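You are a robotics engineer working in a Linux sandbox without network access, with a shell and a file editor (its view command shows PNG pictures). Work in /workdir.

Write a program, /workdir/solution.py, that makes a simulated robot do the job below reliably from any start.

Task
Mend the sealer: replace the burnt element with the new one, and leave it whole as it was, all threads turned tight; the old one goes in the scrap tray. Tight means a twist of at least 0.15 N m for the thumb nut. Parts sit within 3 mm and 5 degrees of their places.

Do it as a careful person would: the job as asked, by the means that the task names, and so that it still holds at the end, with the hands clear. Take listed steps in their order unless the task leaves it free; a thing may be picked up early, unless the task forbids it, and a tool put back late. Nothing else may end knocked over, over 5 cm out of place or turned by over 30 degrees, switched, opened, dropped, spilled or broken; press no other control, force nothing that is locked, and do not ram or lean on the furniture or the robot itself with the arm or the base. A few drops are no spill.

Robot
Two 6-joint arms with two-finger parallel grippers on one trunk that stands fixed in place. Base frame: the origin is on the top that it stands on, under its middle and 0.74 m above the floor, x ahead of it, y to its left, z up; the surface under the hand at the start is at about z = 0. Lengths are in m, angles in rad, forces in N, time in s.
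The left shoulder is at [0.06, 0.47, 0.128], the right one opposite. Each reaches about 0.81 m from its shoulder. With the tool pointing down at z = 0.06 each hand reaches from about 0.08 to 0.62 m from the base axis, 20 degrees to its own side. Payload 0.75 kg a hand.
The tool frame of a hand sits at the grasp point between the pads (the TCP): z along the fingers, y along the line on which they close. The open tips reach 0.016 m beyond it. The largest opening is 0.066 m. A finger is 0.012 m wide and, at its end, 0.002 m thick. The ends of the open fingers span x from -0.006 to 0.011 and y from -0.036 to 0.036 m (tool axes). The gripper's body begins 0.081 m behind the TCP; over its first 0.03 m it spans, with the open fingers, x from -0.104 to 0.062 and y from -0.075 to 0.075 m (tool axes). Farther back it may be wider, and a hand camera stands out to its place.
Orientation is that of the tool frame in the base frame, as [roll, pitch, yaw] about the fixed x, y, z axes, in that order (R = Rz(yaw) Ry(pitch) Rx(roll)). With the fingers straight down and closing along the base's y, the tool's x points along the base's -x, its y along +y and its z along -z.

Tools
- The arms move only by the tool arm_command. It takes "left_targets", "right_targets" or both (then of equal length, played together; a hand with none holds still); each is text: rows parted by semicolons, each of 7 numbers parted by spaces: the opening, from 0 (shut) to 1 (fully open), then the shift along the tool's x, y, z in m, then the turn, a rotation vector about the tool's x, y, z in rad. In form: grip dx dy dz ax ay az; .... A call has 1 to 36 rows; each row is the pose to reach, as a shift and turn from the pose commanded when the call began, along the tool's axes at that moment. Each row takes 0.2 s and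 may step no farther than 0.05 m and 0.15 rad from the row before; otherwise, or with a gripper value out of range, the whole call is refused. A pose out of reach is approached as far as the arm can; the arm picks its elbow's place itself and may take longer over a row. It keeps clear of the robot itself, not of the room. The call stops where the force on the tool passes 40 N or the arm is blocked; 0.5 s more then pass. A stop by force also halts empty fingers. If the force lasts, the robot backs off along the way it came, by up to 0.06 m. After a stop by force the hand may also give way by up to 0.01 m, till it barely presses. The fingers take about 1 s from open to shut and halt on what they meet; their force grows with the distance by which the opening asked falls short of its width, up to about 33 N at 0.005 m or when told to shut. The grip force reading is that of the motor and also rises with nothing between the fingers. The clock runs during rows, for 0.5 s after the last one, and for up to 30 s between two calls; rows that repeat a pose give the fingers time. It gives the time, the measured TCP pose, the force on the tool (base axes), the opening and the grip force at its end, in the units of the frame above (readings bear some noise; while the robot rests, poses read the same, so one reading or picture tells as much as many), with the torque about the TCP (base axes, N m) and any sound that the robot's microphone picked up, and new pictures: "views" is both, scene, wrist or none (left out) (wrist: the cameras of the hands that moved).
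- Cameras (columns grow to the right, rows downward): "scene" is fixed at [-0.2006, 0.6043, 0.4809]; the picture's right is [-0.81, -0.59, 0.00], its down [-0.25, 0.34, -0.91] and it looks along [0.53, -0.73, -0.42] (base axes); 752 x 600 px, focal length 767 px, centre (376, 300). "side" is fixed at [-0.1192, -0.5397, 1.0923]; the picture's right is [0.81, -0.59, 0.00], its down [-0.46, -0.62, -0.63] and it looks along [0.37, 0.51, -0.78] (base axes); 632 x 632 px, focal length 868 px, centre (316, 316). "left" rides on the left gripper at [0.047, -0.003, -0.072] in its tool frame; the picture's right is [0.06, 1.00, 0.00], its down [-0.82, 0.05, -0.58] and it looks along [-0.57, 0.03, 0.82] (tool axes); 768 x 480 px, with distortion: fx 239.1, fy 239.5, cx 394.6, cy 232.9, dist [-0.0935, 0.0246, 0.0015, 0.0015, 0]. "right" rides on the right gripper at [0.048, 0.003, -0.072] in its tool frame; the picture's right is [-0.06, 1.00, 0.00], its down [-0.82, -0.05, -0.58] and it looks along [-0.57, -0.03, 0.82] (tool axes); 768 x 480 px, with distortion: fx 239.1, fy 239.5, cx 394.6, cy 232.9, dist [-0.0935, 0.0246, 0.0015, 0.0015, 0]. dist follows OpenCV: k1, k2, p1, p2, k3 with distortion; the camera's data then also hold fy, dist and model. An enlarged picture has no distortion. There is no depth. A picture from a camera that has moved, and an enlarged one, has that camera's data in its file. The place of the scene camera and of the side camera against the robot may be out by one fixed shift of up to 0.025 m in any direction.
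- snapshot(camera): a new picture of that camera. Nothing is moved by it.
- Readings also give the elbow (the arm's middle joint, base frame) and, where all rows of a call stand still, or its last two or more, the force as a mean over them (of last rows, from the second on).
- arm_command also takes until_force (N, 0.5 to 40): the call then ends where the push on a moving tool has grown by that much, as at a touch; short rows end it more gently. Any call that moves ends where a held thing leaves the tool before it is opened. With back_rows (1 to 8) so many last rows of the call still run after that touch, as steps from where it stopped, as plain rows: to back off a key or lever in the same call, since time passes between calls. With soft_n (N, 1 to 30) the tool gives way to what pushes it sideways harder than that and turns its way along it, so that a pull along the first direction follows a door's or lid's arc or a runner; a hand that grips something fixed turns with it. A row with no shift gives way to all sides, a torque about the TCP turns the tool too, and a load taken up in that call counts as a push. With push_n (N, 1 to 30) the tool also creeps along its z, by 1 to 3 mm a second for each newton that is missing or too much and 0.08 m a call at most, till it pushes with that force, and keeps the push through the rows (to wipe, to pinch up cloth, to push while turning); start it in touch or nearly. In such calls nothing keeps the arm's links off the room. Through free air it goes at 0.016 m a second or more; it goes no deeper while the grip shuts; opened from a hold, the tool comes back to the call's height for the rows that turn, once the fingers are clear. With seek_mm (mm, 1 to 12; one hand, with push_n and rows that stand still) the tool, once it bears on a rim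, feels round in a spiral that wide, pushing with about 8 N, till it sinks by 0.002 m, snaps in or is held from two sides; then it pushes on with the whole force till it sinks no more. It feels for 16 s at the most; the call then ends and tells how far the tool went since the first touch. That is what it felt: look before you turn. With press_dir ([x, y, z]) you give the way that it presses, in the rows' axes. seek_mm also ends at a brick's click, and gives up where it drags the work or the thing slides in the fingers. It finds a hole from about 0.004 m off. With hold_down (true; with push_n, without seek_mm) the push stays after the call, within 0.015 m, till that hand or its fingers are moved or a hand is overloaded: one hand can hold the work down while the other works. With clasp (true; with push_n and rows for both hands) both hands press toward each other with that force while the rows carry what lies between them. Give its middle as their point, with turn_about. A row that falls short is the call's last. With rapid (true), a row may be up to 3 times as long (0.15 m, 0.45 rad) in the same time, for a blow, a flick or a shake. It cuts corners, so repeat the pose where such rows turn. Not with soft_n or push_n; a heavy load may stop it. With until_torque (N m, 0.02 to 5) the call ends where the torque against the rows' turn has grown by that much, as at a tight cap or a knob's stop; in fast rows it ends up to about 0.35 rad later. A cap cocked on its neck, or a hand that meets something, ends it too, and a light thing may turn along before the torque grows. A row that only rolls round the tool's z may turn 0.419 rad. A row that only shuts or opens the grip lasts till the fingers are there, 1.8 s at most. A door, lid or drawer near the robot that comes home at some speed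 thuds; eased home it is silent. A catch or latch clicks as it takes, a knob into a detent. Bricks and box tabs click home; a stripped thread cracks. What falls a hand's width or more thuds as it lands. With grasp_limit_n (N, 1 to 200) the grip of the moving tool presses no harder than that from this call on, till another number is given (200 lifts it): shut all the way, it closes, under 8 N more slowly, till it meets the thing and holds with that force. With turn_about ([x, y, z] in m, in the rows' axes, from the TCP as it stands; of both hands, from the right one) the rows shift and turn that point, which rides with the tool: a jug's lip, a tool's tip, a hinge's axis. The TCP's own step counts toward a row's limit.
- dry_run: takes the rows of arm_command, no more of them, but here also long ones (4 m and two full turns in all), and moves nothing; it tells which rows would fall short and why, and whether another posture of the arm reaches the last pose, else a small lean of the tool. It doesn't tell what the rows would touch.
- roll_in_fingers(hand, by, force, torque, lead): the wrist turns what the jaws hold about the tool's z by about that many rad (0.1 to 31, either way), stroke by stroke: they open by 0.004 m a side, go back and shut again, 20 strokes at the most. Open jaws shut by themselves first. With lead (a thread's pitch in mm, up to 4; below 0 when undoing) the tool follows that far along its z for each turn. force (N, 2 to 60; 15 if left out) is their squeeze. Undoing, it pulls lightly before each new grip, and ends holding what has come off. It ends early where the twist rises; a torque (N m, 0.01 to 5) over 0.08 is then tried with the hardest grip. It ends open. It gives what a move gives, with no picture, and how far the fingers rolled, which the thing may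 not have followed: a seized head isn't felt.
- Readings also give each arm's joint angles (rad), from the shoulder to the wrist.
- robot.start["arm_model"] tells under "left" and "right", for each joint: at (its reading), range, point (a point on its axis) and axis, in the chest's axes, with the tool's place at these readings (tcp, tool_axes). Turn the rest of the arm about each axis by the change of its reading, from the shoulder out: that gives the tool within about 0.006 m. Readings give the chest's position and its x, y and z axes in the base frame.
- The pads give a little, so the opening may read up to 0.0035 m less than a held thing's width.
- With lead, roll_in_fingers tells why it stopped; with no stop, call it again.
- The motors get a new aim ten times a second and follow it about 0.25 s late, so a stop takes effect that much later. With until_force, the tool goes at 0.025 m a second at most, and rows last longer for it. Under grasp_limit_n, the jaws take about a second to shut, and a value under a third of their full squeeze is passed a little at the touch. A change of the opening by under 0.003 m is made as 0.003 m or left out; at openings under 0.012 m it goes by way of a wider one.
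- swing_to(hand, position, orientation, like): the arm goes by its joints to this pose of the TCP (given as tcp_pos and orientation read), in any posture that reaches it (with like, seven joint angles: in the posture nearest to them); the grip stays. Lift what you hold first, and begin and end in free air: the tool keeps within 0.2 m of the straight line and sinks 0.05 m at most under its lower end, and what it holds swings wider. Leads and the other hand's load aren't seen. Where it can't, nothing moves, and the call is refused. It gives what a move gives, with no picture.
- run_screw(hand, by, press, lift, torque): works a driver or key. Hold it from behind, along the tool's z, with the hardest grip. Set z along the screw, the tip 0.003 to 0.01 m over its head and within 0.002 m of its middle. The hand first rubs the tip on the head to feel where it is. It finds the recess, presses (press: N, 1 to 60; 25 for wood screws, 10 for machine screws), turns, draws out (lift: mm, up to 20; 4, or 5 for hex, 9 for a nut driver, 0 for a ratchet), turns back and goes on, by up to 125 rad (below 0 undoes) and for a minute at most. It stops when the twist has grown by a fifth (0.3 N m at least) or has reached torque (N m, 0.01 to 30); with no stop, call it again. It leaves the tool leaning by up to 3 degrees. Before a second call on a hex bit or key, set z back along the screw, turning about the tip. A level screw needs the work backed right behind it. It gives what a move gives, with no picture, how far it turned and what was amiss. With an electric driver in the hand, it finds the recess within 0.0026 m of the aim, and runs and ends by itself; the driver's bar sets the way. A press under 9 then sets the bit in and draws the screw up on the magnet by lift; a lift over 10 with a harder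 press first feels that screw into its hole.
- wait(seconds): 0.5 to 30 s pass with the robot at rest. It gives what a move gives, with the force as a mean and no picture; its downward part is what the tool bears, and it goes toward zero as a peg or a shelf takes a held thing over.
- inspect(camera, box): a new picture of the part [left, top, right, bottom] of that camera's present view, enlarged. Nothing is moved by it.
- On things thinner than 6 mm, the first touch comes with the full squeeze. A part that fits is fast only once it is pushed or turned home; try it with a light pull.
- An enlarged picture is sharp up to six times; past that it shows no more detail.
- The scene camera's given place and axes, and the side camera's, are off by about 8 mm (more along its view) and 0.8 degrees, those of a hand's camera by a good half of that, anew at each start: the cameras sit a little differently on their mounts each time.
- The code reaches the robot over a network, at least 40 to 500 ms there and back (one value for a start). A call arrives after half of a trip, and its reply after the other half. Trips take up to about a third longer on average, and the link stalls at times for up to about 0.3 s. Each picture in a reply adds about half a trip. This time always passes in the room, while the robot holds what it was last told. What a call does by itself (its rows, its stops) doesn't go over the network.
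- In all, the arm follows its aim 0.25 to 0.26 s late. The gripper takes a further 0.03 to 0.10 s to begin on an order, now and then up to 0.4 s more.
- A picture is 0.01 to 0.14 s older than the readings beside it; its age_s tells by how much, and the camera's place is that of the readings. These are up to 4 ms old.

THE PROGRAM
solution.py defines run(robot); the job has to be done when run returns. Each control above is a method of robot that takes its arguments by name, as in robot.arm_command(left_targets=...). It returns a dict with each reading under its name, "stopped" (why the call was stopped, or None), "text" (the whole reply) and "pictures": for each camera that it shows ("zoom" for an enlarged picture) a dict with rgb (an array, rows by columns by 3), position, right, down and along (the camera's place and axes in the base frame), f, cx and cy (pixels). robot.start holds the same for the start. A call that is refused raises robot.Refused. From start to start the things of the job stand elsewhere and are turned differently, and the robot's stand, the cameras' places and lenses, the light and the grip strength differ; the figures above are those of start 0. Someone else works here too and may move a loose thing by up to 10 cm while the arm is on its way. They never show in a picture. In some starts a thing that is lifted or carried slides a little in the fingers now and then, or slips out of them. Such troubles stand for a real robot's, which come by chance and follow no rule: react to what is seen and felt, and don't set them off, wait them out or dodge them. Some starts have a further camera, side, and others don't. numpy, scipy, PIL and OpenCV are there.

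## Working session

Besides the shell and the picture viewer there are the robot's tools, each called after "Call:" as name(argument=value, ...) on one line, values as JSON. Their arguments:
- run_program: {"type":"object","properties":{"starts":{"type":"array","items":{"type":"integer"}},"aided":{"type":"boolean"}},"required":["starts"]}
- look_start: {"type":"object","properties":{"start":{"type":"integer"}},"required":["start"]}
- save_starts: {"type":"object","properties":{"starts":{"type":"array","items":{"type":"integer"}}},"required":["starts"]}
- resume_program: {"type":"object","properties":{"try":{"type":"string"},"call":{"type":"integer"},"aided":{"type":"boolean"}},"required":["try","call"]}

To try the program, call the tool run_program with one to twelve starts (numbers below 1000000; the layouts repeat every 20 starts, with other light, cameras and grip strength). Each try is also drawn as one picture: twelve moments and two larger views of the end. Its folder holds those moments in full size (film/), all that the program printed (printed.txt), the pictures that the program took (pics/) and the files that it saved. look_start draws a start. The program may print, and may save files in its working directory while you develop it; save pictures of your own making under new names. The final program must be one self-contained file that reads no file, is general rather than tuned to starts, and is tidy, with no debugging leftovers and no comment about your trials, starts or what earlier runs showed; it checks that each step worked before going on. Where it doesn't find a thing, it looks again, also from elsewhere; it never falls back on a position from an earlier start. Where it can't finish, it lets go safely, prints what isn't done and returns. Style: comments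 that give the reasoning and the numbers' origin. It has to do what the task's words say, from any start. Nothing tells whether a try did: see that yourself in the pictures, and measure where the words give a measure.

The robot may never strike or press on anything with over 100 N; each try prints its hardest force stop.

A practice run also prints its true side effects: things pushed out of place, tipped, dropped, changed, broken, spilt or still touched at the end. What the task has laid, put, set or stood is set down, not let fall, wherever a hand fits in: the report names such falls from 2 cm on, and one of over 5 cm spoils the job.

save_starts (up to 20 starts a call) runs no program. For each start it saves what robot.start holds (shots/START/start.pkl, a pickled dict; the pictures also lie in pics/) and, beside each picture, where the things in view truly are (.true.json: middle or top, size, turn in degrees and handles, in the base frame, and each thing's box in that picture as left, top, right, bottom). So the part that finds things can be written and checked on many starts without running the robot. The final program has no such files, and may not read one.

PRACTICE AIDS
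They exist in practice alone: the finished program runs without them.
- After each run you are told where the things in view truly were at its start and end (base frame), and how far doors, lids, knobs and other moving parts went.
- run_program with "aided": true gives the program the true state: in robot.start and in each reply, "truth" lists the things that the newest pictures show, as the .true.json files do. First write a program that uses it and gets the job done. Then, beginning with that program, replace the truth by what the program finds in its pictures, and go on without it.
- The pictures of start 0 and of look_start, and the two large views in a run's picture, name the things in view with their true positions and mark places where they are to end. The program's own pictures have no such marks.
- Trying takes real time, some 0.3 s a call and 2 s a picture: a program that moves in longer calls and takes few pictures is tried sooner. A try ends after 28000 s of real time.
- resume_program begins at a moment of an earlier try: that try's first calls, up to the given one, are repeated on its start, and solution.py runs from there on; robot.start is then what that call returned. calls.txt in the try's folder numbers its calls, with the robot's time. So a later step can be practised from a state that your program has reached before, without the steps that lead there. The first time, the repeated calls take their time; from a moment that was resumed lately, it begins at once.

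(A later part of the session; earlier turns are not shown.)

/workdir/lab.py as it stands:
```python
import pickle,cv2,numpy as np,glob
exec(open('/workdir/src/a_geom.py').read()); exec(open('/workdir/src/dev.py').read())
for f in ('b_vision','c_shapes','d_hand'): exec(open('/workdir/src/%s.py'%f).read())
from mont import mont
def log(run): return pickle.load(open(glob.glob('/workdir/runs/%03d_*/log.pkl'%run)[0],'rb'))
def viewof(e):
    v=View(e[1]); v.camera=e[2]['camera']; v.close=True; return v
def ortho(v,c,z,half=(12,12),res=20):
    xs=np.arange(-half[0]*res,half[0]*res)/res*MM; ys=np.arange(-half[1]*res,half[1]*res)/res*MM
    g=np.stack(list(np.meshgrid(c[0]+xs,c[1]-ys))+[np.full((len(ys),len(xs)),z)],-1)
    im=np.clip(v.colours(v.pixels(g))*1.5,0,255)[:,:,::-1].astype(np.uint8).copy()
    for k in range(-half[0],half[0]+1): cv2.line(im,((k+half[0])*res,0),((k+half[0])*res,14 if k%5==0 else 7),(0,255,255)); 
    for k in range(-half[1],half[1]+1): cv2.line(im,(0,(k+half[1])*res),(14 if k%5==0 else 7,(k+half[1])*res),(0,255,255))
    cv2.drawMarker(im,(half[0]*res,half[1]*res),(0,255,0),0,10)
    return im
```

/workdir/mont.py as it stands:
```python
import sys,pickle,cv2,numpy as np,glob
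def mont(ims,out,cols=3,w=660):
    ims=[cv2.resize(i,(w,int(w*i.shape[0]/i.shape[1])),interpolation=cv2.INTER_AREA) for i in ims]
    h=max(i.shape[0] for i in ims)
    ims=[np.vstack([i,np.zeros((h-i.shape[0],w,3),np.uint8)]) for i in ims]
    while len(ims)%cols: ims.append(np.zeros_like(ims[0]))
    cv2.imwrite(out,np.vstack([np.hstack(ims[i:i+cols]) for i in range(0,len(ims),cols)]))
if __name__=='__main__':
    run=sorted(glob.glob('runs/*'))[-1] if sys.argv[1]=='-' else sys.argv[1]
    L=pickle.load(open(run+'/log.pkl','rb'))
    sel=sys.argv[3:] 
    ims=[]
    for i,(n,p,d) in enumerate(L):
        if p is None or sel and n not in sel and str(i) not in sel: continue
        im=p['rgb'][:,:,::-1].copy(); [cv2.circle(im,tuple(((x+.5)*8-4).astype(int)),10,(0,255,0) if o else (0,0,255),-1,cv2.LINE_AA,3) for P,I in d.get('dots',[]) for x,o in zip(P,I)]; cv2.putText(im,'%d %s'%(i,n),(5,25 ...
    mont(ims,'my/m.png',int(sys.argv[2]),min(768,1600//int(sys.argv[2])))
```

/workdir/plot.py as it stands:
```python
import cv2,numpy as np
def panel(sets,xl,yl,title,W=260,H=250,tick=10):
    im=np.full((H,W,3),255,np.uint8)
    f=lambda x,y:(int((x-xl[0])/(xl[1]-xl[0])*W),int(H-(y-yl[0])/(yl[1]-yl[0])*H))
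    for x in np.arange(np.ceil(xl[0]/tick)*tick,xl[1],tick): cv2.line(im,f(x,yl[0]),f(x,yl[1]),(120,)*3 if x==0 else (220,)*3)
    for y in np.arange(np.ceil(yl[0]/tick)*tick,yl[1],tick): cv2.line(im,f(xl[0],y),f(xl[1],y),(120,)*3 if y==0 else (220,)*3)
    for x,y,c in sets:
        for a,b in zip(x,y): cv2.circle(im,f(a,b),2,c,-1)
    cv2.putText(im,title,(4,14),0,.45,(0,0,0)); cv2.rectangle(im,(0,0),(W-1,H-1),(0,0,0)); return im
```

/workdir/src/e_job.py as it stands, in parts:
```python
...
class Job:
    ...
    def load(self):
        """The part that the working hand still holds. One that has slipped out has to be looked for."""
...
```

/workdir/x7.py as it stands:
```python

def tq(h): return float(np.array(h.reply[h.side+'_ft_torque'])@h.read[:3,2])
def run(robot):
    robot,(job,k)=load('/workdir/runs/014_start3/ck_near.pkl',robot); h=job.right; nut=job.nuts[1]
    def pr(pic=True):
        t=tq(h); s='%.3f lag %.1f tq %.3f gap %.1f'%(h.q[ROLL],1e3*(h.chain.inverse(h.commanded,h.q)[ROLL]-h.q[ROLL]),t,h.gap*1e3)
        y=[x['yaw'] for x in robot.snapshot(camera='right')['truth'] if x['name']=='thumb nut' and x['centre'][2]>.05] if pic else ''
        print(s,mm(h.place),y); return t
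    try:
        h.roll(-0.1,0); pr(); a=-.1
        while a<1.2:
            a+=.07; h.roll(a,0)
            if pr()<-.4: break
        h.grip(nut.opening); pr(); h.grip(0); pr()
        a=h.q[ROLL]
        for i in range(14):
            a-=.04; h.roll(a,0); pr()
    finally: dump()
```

```bash
cd /workdir; cat > t18.py <<'E'
import pickle,sys,numpy as np
np.set_printoptions(precision=1,suppress=True,linewidth=200)
M,S=pickle.load(open(sys.argv[1]+'/moves.pkl','rb'))
for j in map(int,sys.argv[2:]):
    print('joint',j)
    for side,q,change,way,short,there,q2,bias in S:
        if way[j]: print(side[0],'q %.2f roll %.1f'%(q[2],q[5]),'ch %5.1f way %2d short %d miss %5.1f  rest(q-cmd) %5.1f bias %.1f'%(change[j]*1e3,way[j],short[j],(q2-q-change)[j]*1e3,(q2-there)[j]*1e3,bias[j]*1e3), 'ways',way.astype(int))
E
python t18.py runs/022_start0 2 4
```

```text
joint 2
r q 0.79 roll -0.7 ch -17.5 way -1 short 0 miss -13.4  rest(q-cmd)  -5.4 bias -2.2 ways [ 0  0 -1 -1  1  1]
r q 0.75 roll -0.1 ch  13.9 way  1 short 0 miss   3.2  rest(q-cmd)  -6.0 bias -0.9 ways [ 0  0  1 -1  1  0]
r q 0.74 roll 3.0 ch   5.7 way -1 short 1 miss  -8.9  rest(q-cmd)  -2.8 bias -4.1 ways [ 0  0 -1  0  0  1]
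r q 0.74 roll 3.0 ch  10.1 way  1 short 0 miss  -7.6  rest(q-cmd) -18.7 bias -7.2 ways [ 0  0  1 -1  0 -1]
r q 0.75 roll 2.6 ch  -8.8 way -1 short 0 miss  -1.5  rest(q-cmd)  -1.7 bias -7.8 ways [ 0  0 -1 -1  0  0]
r q 0.73 roll 2.9 ch   4.8 way -1 short 1 miss   6.0  rest(q-cmd)   5.2 bias -5.4 ways [ 0  0 -1 -1  1  1]
r q 0.72 roll 2.6 ch  16.0 way  1 short 0 miss  -5.7  rest(q-cmd) -18.1 bias -7.7 ways [ 0  0  1 -1 -1  0]
r q 0.73 roll 2.6 ch   7.7 way  1 short 0 miss   0.3  rest(q-cmd) -14.3 bias -7.5 ways [ 0  0  1 -1  1  0]
r q 0.74 roll 2.6 ch  -4.4 way  1 short 1 miss   4.3  rest(q-cmd) -10.2 bias -5.8 ways [0 0 1 0 0 1]
r q 0.74 roll 2.6 ch  -7.9 way -1 short 0 miss  -6.6  rest(q-cmd)  -5.4 bias -8.5 ways [ 0  0 -1  0  1  1]
r q 0.73 roll 2.6 ch   7.4 way  1 short 0 miss  13.4  rest(q-cmd)  -2.1 bias -5.3 ways [ 0  0  1 -1  0 -1]
r q 0.75 roll 2.6 ch -10.9 way -1 short 0 miss   1.8  rest(q-cmd)   3.5 bias -4.5 ways [ 0  0 -1  0 -1  1]
r q 0.73 roll 2.9 ch   6.7 way  1 short 0 miss  -3.7  rest(q-cmd) -15.3 bias -6.0 ways [ 0  0  1 -1 -1  1]
r q 0.73 roll 2.6 ch   5.2 way -1 short 1 miss   0.4  rest(q-cmd)   1.4 bias -5.9 ways [ 0  0 -1  1  0  1]
r q 0.73 roll 3.0 ch   9.5 way  1 short 0 miss   9.4  rest(q-cmd)  -3.5 bias -2.7 ways [0 0 1 0 0 1]
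r q 0.75 roll 3.0 ch  -9.0 way -1 short 0 miss -14.4  rest(q-cmd) -10.1 bias -5.9 ways [ 0  0 -1  0  0  0]
r q 0.72 roll 3.0 ch  13.6 way  1 short 0 miss   3.0  rest(q-cmd)  -9.9 bias -4.7 ways [ 0  0  1 -1  1  0]
r q 0.71 roll 2.6 ch  23.9 way  1 short 0 miss  10.0  rest(q-cmd)  -1.7 bias -1.5 ways [ 1  0  1 -1 -1  1]
r q 0.75 roll 2.6 ch -17.3 way -1 short 0 miss  -2.6  rest(q-cmd)   2.9 bias -2.5 ways [ 0  0 -1  0  1  0]
r q 0.73 roll 2.6 ch   7.6 way  1 short 0 miss  10.2  rest(q-cmd)   0.6 bias 0.7 ways [0 0 1 1 1 0]
r q 0.96 roll 2.6 ch   4.4 way -1 short 1 miss  -2.6  rest(q-cmd)   5.1 bias -0.4 ways [ 0  0 -1  0  1  0]
l q 1.20 roll -0.4 ch   6.9 way  1 short 0 miss  -4.6  rest(q-cmd) -10.6 bias -0.8 ways [0 0 1 0 1 1]
l q 1.20 roll -0.4 ch   4.4 way -1 short 1 miss   1.3  rest(q-cmd)   7.5 bias -0.3 ways [ 0  0 -1 -1  0  0]
joint 4
r q 1.63 roll 3.0 ch  13.0 way  1 short 0 miss  -8.9  rest(q-cmd)  -9.9 bias -1.2 ways [0 0 0 1 1 1]
r q 1.63 roll 3.0 ch   7.1 way -1 short 1 miss  -4.0  rest(q-cmd)  -2.2 bias -2.8 ways [ 0  0  0  1 -1  0]
r q 1.63 roll 2.6 ch   3.9 way -1 short 1 miss   5.2  rest(q-cmd)   5.3 bias -0.7 ways [ 0  1  0 -1 -1 -1]
r q 1.63 roll 2.6 ch  -5.7 way  1 short 1 miss   2.0  rest(q-cmd)  -1.7 bias 0.1 ways [0 0 0 0 1 0]
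r q 1.63 roll 2.9 ch  11.6 way -1 short 1 miss   2.4  rest(q-cmd)   5.4 bias 1.0 ways [ 0  0  0  0 -1  1]
r q 1.63 roll 2.6 ch   9.2 way -1 short 1 miss  -2.2  rest(q-cmd)   1.9 bias 0.1 ways [ 1  0  0 -1 -1  1]
r q 1.63 roll 2.6 ch   5.4 way -1 short 1 miss   6.2  rest(q-cmd)   9.4 bias 2.6 ways [ 0  0  0 -1 -1  0]
r q 1.63 roll 2.9 ch  12.2 way  1 short 0 miss  -6.4  rest(q-cmd)  -6.8 bias 0.1 ways [0 0 0 0 1 1]
r q 1.63 roll 2.9 ch   6.0 way -1 short 1 miss   1.0  rest(q-cmd)   4.0 bias 0.5 ways [ 0  1  0  0 -1  0]
r q 1.63 roll 2.6 ch   7.7 way -1 short 1 miss  -0.9  rest(q-cmd)   2.5 bias 0.1 ways [ 0  1  0 -1 -1 -1]
r q 1.63 roll 2.6 ch   4.9 way -1 short 1 miss  -4.9  rest(q-cmd)  -1.8 bias -1.9 ways [ 0  0  0  0 -1  1]
r q 1.63 roll 2.9 ch   3.3 way -1 short 1 miss   8.2  rest(q-cmd)   9.3 bias 1.3 ways [ 0  0  0  0 -1 -1]
r q 1.63 roll 2.9 ch  -8.1 way  1 short 1 miss  -7.9  rest(q-cmd)  -9.6 bias -1.9 ways [0 0 0 0 1 0]
r q 1.63 roll 2.9 ch   9.6 way -1 short 1 miss   5.3  rest(q-cmd)   6.5 bias 0.3 ways [ 0  0  0  0 -1 -1]
r q 1.63 roll 2.6 ch   6.5 way -1 short 1 miss  -1.7  rest(q-cmd)   1.6 bias -0.4 ways [ 0  1  0 -1 -1 -1]
r q 1.63 roll 2.6 ch   2.6 way -1 short 1 miss   5.1  rest(q-cmd)   7.6 bias 1.6 ways [ 1  0  0 -1 -1  1]
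r q 1.63 roll 2.6 ch  -4.3 way  1 short 1 miss  -2.8  rest(q-cmd)  -4.1 bias 0.5 ways [0 0 0 0 1 0]
r q 1.63 roll 2.9 ch   9.6 way -1 short 1 miss  -1.7  rest(q-cmd)   1.8 bias -0.2 ways [ 0  1  0 -1 -1  1]
r q 0.79 roll -0.7 ch  18.8 way  1 short 0 miss   7.1  rest(q-cmd)   3.9 bias 2.7 ways [ 0  0 -1 -1  1  1]
r q 0.75 roll -0.1 ch  -7.9 way  1 short 1 miss  -2.1  rest(q-cmd)  -2.5 bias 1.8 ways [ 0  0  1 -1  1  0]
r q 0.75 roll 3.0 ch   6.4 way -1 short 1 miss   0.1  rest(q-cmd)   4.9 bias 1.9 ways [ 0  0  0  0 -1 -1]
r q 0.74 roll 2.9 ch  -8.6 way  1 short 1 miss   3.7  rest(q-cmd)   2.6 bias 3.4 ways [ 0  0  0 -1  1 -1]
r q 0.73 roll 2.9 ch  -7.5 way  1 short 1 miss  -7.9  rest(q-cmd)  -7.6 bias 0.2 ways [ 0  0 -1 -1  1  1]
r q 0.72 roll 2.6 ch -16.3 way -1 short 0 miss   8.5  rest(q-cmd)  11.7 bias 3.4 ways [ 0  0  1 -1 -1  0]
r q 0.73 roll 2.6 ch -10.0 way  1 short 1 miss   3.4  rest(q-cmd)   3.8 bias 4.7 ways [ 0  0  1 -1  1  0]
r q 0.74 roll 2.6 ch  19.2 way  1 short 0 miss  -0.7  rest(q-cmd)   1.1 bias 4.5 ways [ 0  0 -1  0  1  1]
r q 0.75 roll 2.6 ch   4.0 way -1 short 1 miss  -8.3  rest(q-cmd)  -0.8 bias 1.3 ways [ 0  0 -1  0 -1  1]
r q 0.73 roll 2.9 ch   5.4 way -1 short 1 miss   5.1  rest(q-cmd)   9.4 bias 3.3 ways [ 0  0  1 -1 -1  1]
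r q 0.72 roll 3.0 ch  -7.5 way  1 short 1 miss  -5.5  rest(q-cmd)  -5.1 bias 1.1 ways [ 0  0  1 -1  1  0]
r q 0.71 roll 2.6 ch -21.1 way -1 short 0 miss  -5.9  rest(q-cmd)  -1.8 bias -1.2 ways [ 1  0  1 -1 -1  1]
r q 0.75 roll 2.6 ch  12.8 way  1 short 0 miss   3.9  rest(q-cmd)  -0.3 bias 0.3 ways [ 0  0 -1  0  1  0]
r q 0.73 roll 2.6 ch  -8.6 way  1 short 1 miss   3.3  rest(q-cmd)   0.7 bias 1.7 ways [0 0 1 1 1 0]
r q 0.94 roll -0.6 ch  -4.3 way  1 short 1 miss  -9.1  rest(q-cmd) -10.4 bias -1.5 ways [0 0 0 1 1 1]
r q 0.95 roll -0.5 ch   3.9 way -1 short 1 miss   4.4  rest(q-cmd)   5.9 bias 0.3 ways [ 0  0  0 -1 -1  1]
r q 0.95 roll -0.5 ch   3.5 way -1 short 1 miss  -7.4  rest(q-cmd)  -4.1 bias -2.7 ways [ 0  1  0  0 -1  0]
r q 0.96 roll 2.6 ch  -8.7 way  1 short 1 miss   4.9  rest(q-cmd)  -0.8 bias -0.8 ways [0 0 0 1 1 1]
r q 0.95 roll 2.6 ch   3.2 way -1 short 1 miss   8.9  rest(q-cmd)  11.1 bias 2.4 ways [ 0  1  0  1 -1  0]
r q 0.95 roll 2.6 ch  -7.1 way  1 short 1 miss  -8.3  rest(q-cmd)  -8.8 bias -0.8 ways [0 0 0 0 1 0]
r q 0.95 roll 3.0 ch  -4.8 way  1 short 1 miss  -2.0  rest(q-cmd)  -5.7 bias -1.5 ways [0 0 0 1 1 0]
r q 0.95 roll 2.6 ch  -7.4 way  1 short 1 miss  -2.5  rest(q-cmd)  -7.1 bias -2.6 ways [0 0 0 1 1 1]
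r q 0.96 roll 2.6 ch  -8.4 way  1 short 1 miss   2.7  rest(q-cmd)  -2.9 bias -1.5 ways [ 0  0 -1  0  1  0]
r q 1.39 roll -0.6 ch -13.7 way -1 short 0 miss   2.7  rest(q-cmd)   4.2 bias -0.4 ways [ 0 -1  0  1 -1  0]
r q 1.39 roll -0.6 ch  -9.5 way  1 short 1 miss  -2.1  rest(q-cmd)  -5.5 bias -1.3 ways [0 1 0 1 1 0]
r q 1.40 roll -0.6 ch  -4.1 way  1 short 1 miss  -2.2  rest(q-cmd)  -6.4 bias -2.1 ways [ 0  0  0  1  1 -1]
r q 1.40 roll -0.6 ch  -4.1 way  1 short 1 miss  -1.0  rest(q-cmd)  -6.1 bias -2.5 ways [ 0  0  0  1  1 -1]
r q 1.41 roll -0.6 ch  -9.3 way  1 short 1 miss  -0.0  rest(q-cmd)  -5.5 bias -2.5 ways [ 0  0  0  1  1 -1]
r q 1.42 roll -0.6 ch  -5.0 way  1 short 1 miss  -1.7  rest(q-cmd)  -7.2 bias -3.2 ways [0 0 0 1 1 0]
l q 1.20 roll -0.4 ch   5.6 way -1 short 1 miss   8.3  rest(q-cmd)  13.3 bias 5.2 ways [ 0  0  0  0 -1  0]
l q 1.20 roll -0.4 ch  -6.1 way  1 short 1 miss  -1.5  rest(q-cmd)   0.7 bias 4.6 ways [ 0  0  0 -1  1  0]
l q 1.20 roll -0.4 ch  -4.6 way  1 short 1 miss   0.7  rest(q-cmd)   2.3 bias 4.9 ways [0 0 1 0 1 1]
l q 1.20 roll -0.4 ch   3.4 way -1 short 1 miss  -1.3  rest(q-cmd)   6.6 bias 4.4 ways [ 0  0  0 -1 -1  1]
```

```bash
cd /workdir; grep -n "def settle" -A45 src_017/d_hand.py | head -90
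```

```text
282:    def settle(self, wanted, tolerance, about=(0, 0, 0), tries=4):
283-        """Bring the joints to angles, within a tolerance for the shift and turn of the point `about`.
284-
285-        A joint sticks until its command is several milliradians off and then jumps, so it cannot take a small step.
286-        The joints that help most back off and come in again, while the others stay stuck where they are."""
287-        for _ in range(tries):
288-            q = self.q
289-            slope = np.kron(np.eye(2), self.from_base[:3, :3]) @ self.chain.jacobian(q, about) / np.array(tolerance)[:, None]
290-            error = slope @ (wanted - q)
291-            if np.linalg.norm(error) < 1:
292-                return True
293-            options = []
294-            for moving in itertools.product((False, True), repeat=6):
295-                if any(moving):
296-                    moving, change = np.array(moving), np.zeros(6)
297-                    change[moving] = np.linalg.lstsq(slope[:, moving], error, rcond=None)[0]
298-                    cost = np.sum((error - slope @ change) ** 2) + np.sum((slope * self.SCATTER * moving) ** 2)
299-                    options.append((cost, moving, change))
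300-            _, moving, change = min(options, key=lambda option: option[0])
301-            way = np.where(change < 0, -1, 1) * moving
302-            run_up = np.maximum(0, 0.008 - abs(change)) * (abs(change) < 0.005)
303-            lag = np.where(way > 0, self.lag[0], self.lag[1])
304-            rest = q - self.lag.mean(0)
305-            away = np.where(moving & (run_up > 0), q - way * run_up - np.where(way > 0, self.lag[1], self.lag[0]), rest)
306-            there = np.where(moving, q + change - lag, rest)
307-            between = np.where(moving, there - way * 0.004, rest)
308-            self.send([self.chain.forward(command) for command in (away, away, between, there, there)])
309-            SETTLES.append((self.side, q, change, way, run_up, there, self.q, self.lag.copy()))  # DEV
310-            for joint in np.flatnonzero(moving):
311-                side = int(way[joint] < 0)
312-                self.lag[side, joint] += 0.5 * np.clip(self.q[joint] - there[joint] - self.lag[side, joint], -0.006, 0.006)
313-            detail('  settle %.1f' % np.linalg.norm(error), mm(change), 'miss', mm(self.q - q - change), '-> %.1f' % np.linalg.norm(slope @ (wanted - self.q)))  # DEV
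314-        return np.linalg.norm(slope @ (wanted - self.q)) < 1
315-
316-    def roll(self, angle, bearing=0.0, advance=0.0, step=0.35):
317-        """Turn the wrist alone to a joint angle. With bearing 1 the shoulder is about to slide down, with -1 up;
318-        the command advances along the fingers during the turn."""
319-        command = self.q - self.lag.mean(0)
320-        command[SHOULDER] += bearing * (self.lag[1, SHOULDER] - self.lag[0, SHOULDER]) / 2
321-        first, turn = self.chain.forward(command), angle - command[ROLL]
322-        count = 1 + int(abs(turn) / step)
323-        self.send([first @ flat(advance * u * Z, turn * u) for u in np.r_[np.arange(count + 1) / count, 1]])
324-
```

```bash
cd /workdir; cat > t19.py <<'E'
import pickle,sys,glob,numpy as np
np.set_printoptions(precision=1,suppress=True,linewidth=200)
for r in sys.argv[1:]:
  for run in sorted(glob.glob('runs/'+r+'*')):
    try: M,S=pickle.load(open(run+'/moves.pkl','rb'))
    except Exception as e: continue
    if not S: continue
    W=np.array([s[3] for s in S]); E=np.array([s[6]-s[1]-s[2] for s in S])*1e3
    print(run,len(S),'moving rms',np.array([np.sqrt(np.mean(E[W[:,j]!=0,j]**2)) if (W[:,j]!=0).any() else 0 for j in range(6)]),'n',(W!=0).sum(0),'still rms',np.array([np.sqrt(np.mean(E[W[:,j]==0,j]**2)) for j in range(6)]))
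E
python t19.py 01 02 2>/dev/null; grep -n "SETTLES\|def run" x7.py x8.py | head; cat x8.py | head -60
```

```text
x7.py:3:def run(robot):
x8.py:2:def run(robot):

def run(robot):
    robot,(job,k)=load('/workdir/runs/017_start1/ck_1.pkl',robot)
    h=job.right
    def snap(at,w):
        v=job.look(h); keep('z',h.view(at,w).picture,{})
    snap([.139,-.124,.025],260)
    h.move(downward([0.03, -.04, 0.15], 0, 30 * DEG)); snap([.139,-.124,.025],300)
    h.move(downward([0.12, -.09, 0.14], -60*DEG),opening=.03);h.move(downward([0.118, -.09, 0.08], -60*DEG)); snap([.139,-.124,.025],300)
    h.move(downward([0.118, -.09, 0.14], -60*DEG),downward([-.034,-.07,.135],90*DEG));snap([-.034,-.07,.079],140)
    dump()
```

```bash
cd /workdir; ls runs; for r in runs/01[4-9]* runs/02*; do echo $r $(ls $r | tr '\n' ' ' | cut -c1-150); done; python t19.py 017 018 022 2>&1 | tail; cat t16.py t17.py | head -70
```

```text
002_start13
002_start19
002_start3
003_start3
004_start3
005_start3
005_start6
006_start3
007_start3
008_start3
009_start3
010_start3
011_start3
012_start3
013_start3
014_start3
015_start3
016_start3
017_start0
017_start1
017_start14
017_start17
017_start5
017_start9
018_start5
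019_start9
020_start9
021_start1
022_start0
runs/014_start3 calls.txt ck_near.pkl film film.png log.pkl moves.pkl pics printed.txt solution.py
runs/015_start3 calls.txt film film.png log.pkl moves.pkl pics printed.txt solution.py
runs/016_start3 calls.txt film film.png log.pkl moves.pkl pics printed.txt solution.py
runs/017_start0 calls.txt ck_1.pkl ck_2.pkl ck_3.pkl ck_4.pkl film film.png log.pkl moves.pkl notes.txt pics printed.txt solution.py
runs/017_start1 calls.txt ck_1.pkl film film.png log.pkl moves.pkl notes.txt pics printed.txt solution.py
runs/017_start14 calls.txt ck_1.pkl ck_2.pkl film film.png log.pkl moves.pkl notes.txt pics printed.txt solution.py
runs/017_start17 calls.txt ck_1.pkl ck_10.pkl ck_2.pkl ck_3.pkl ck_4.pkl ck_5.pkl ck_6.pkl ck_7.pkl ck_8.pkl ck_9.pkl film film.png log.pkl moves.pkl notes.txt pics pr
runs/017_start5 calls.txt ck_1.pkl ck_2.pkl ck_3.pkl ck_4.pkl ck_5.pkl ck_6.pkl ck_7.pkl ck_8.pkl film film.png log.pkl moves.pkl notes.txt pics printed.txt solution.
runs/017_start9 calls.txt ck_1.pkl ck_10.pkl ck_2.pkl ck_3.pkl ck_4.pkl ck_5.pkl ck_6.pkl ck_7.pkl ck_8.pkl ck_9.pkl film film.png log.pkl moves.pkl notes.txt pics pr
runs/018_start5 calls.txt film film.png pics printed.txt solution.py
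runs/019_start9 calls.txt film film.png notes.txt pics printed.txt rec.pkl solution.py
runs/020_start9 calls.txt film film.png notes.txt pics printed.txt rec.pkl solution.py
runs/021_start1 calls.txt film film.png log.pkl moves.pkl notes.txt pics printed.txt solution.py
runs/022_start0 calls.txt ck_1.pkl ck_2.pkl ck_3.pkl ck_4.pkl ck_5.pkl film film.png log.pkl moves.pkl notes.txt pics printed.txt solution.py
runs/017_start0 26 moving rms [0.  4.2 6.  2.8 4.  2.8] n [ 0  4 17 18 22 17] still rms [0.5 1.4 1.5 1.9 5.4 2.5]
runs/017_start14 22 moving rms [0.4 3.4 7.1 1.9 4.7 3. ] n [ 1  7  8 12 18 12] still rms [0.5 1.5 1.1 1.1 3.7 1.1]
runs/017_start17 97 moving rms [1.5 5.1 2.7 3.8 4.1 4.3] n [ 6 21 12 74 66 75] still rms [0.7 0.8 1.5 3.  2.5 3.7]
runs/017_start5 128 moving rms [4.2 5.8 8.  3.5 4.9 3.7] n [ 4 40 19 86 83 77] still rms [1.3 0.9 2.7 2.5 3.1 2.8]
runs/017_start9 96 moving rms [2.4 3.  2.3 3.6 4.2 2.8] n [ 4 17 13 69 64 67] still rms [0.8 0.7 1.3 2.4 2.5 2.3]
runs/022_start0 68 moving rms [2.2 3.5 7.2 3.3 5.  3.9] n [ 5 14 23 44 51 41] still rms [1.1 1.3 3.  1.2 3.8 1.9]
import pickle,glob,numpy as np,cv2
from plot import panel
rows=[]
for r,run in enumerate(('017_start5','017_start9','017_start17','017_start0')):
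    M,S=pickle.load(open('runs/%s/moves.pkl'%run,'rb'))
    M=[s for s in M if s[0]=='right']
    tg,way,cm,q=[np.array([s[k] for s in M]) for k in (1,2,3,4)]
    e=(q-cm)*1e3; n=np.arange(len(M))/len(M)*100
    rows.append(np.hstack([panel([(n[m],e[m,j],c) for m,c in ((way[:,j]>0.99,(0,0,255)),(way[:,j]<-.99,(255,0,0)))],(0,100),(-25,45) if j==1 else (-25,25),'%s j%d'%(run,j)) for j in range(6)]))
cv2.imwrite('my/m.png',np.vstack(rows))
from lab import *
rec=pickle.load(open(sorted(glob.glob('runs/*/rec.pkl'))[-1],'rb'))
f=lambda v:' '.join('%5.1f'%x for x in v*1e3)
for i in range(0,len(rec),10):
    r=rec[i:i+10]; e=np.array([x[5]-x[3] for x in r])[1:]
    print(r[0][1],'%-40s'%str(r[0][2]),'mean',f(e.mean(0)),'sd',f(e.std(0)))
```

```bash
cd /workdir; cat x7.py; python t17.py; python - <<'E'
import pickle,numpy as np
rec=pickle.load(open('/workdir/runs/019_start9/rec.pkl','rb'))
print(len(rec), rec[0])
E
```

```text
def tq(h): return float(np.array(h.reply[h.side+'_ft_torque'])@h.read[:3,2])
def run(robot):
    robot,(job,k)=load('/workdir/runs/014_start3/ck_near.pkl',robot); h=job.right; nut=job.nuts[1]
    def pr(pic=True):
        t=tq(h); s='%.3f lag %.1f tq %.3f gap %.1f'%(h.q[ROLL],1e3*(h.chain.inverse(h.commanded,h.q)[ROLL]-h.q[ROLL]),t,h.gap*1e3)
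        y=[x['yaw'] for x in robot.snapshot(camera='right')['truth'] if x['name']=='thumb nut' and x['centre'][2]>.05] if pic else ''
        print(s,mm(h.place),y); return t
    try:
        h.roll(-0.1,0); pr(); a=-.1
        while a<1.2:
            a+=.07; h.roll(a,0)
            if pr()<-.4: break
        h.grip(nut.opening); pr(); h.grip(0); pr()
        a=h.q[ROLL]
        for i in range(14):
            a-=.04; h.roll(a,0); pr()
    finally: dump()
14 (1, 1, 0, 0)                             mean   2.4   7.9  -0.5  -6.0   5.0   7.9 sd   0.8   0.6   0.4   2.1   2.3   1.6
25 (1, 1, 0, 0)                             mean   2.1   5.0   0.5  -4.8   5.5   6.4 sd   0.6   0.8   0.9   1.5   2.8   1.9
25 (1, 1, 0.5, 0, 0)                        mean   1.9   3.1   2.4  -4.9   4.9   6.0 sd   0.2   0.7   0.8   1.7   3.0   2.4
25 (1, 1, 0.6, 0.35, 0.15, 0, 0)            mean   1.9   1.8   1.8  -5.3   3.4   6.1 sd   0.4   0.6   1.5   1.7   2.3   2.8
40 (1, 1, 0.7, 0.4, 0.2, 0, 0)              mean   2.3   1.5   0.5  -5.2   3.9   8.3 sd   1.0   0.4   0.6   2.1   2.5   3.0
25 (1, -0.7, 0.5, -0.35, 0.25, -0.15, 0, 0) mean   2.7   1.4   0.0  -8.2   1.6   4.4 sd   0.5   0.5   0.8   1.4   1.7   1.6
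14 (1, 1, 0, 0)                             mean   4.5  14.9  10.1  -6.3  -1.2   2.8 sd   1.5   3.1   1.9   1.1   1.4   1.1
25 (1, 1, 0, 0)                             mean   6.7  21.9  12.6  -6.3   0.3   4.2 sd   1.5   1.8   2.2   1.1   1.7   1.2
25 (1, 1, 0.5, 0, 0)                        mean   5.9  23.4   9.2  -6.7   0.4   4.6 sd   2.3   2.6   3.4   1.2   2.3   2.4
25 (1, 1, 0.6, 0.35, 0.15, 0, 0)            mean   5.3  22.9  11.5  -5.2  -0.5   2.3 sd   1.6   1.3   3.4   0.6   2.4   2.0
40 (1, 1, 0.7, 0.4, 0.2, 0, 0)              mean   4.7  25.9   9.4  -5.4  -0.0   2.6 sd   1.5   2.8   3.2   1.0   2.2   1.3
25 (1, -0.7, 0.5, -0.35, 0.25, -0.15, 0, 0) mean   2.8   6.7   3.9  -6.2  -1.1   4.7 sd   2.0   1.4   2.8   1.0   2.9   2.1
59 ('same', array([ 1.14221037,  0.16736664,  1.74209913,  0.0437187 ,  1.22850423,
       -0.44942868]), array([ 1.14293887,  0.17661755,  1.74252521,  0.0340744 ,  1.22836512,
       -0.44607455]), array([ 1.141,  0.176,  1.744,  0.035,  1.229, -0.447]), array([[ 0.00579606, -0.99948256, -0.03163901,  0.2169    ],
       [-0.9999427 , -0.00607768,  0.00881215, -0.1106    ],
       [-0.00899988,  0.03158612, -0.99946051,  0.1109    ],
       [ 0.        ,  0.        ,  0.        ,  1.        ]]), array([[-0.99792884,  0.06421418,  0.00381811,  0.2173    ],
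       [ 0.05447845,  0.81208428,  0.58099158, -0.1582    ],
       [ 0.03420727,  0.57999626, -0.81390061,  0.1817    ],
       [ 0.        ,  0.        ,  0.        ,  1.        ]]), array([[-0.99799065,  0.04275075,  0.04676566, -0.03132618],
       [ 0.0619046 ,  0.81523241,  0.57581589, -0.09384398],
       [-0.01350832,  0.57755389, -0.81624079,  0.18551063],
       [ 0.        ,  0.        ,  0.        ,  1.        ]]))
```

```bash
cd /workdir; python mont.py runs/022_start0 2 29 30 31 32; python - <<'E'
import pickle,numpy as np
np.set_printoptions(precision=4,suppress=True,linewidth=170)
L=pickle.load(open('/workdir/runs/022_start0/log.pkl','rb'))
for i in range(27,34): print(i,L[i][0],L[i][2].get('gap'),L[i][2].get('q'))
E
```

```text
27 thumb nut at the front None None
28 thumb nut at the front None None
29 thumb nut at the front None None
30 thumb nut at the front None None
31 scene None None
32 look 0.0657 [1.0731 0.3582 1.21   0.0758 1.5395 1.0621]
33 look thumb nut at the front 0.0308 [ 1.2106  0.7086  0.7908  0.0724  1.6229 -0.5659]
```

View /workdir/my/m.png

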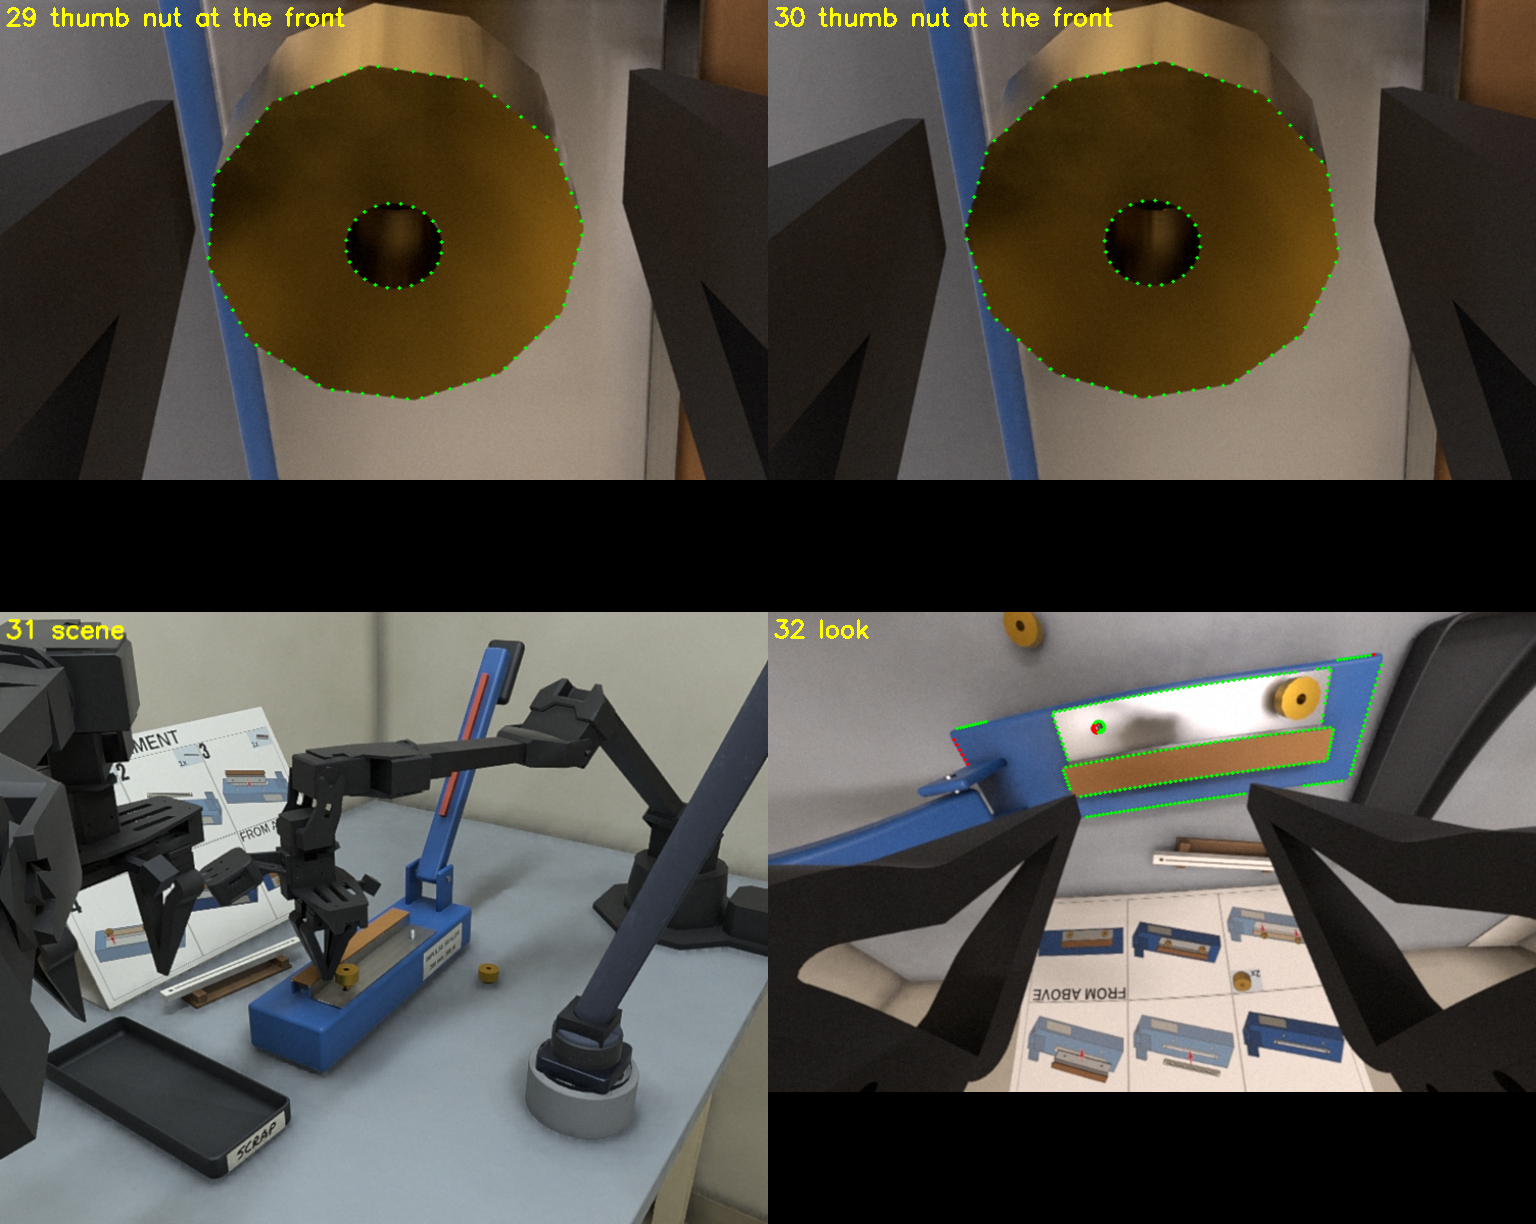

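```bash
cd /workdir; python mont.py runs/022_start0 2 35 45 42 57
```

```text
(no output)
```

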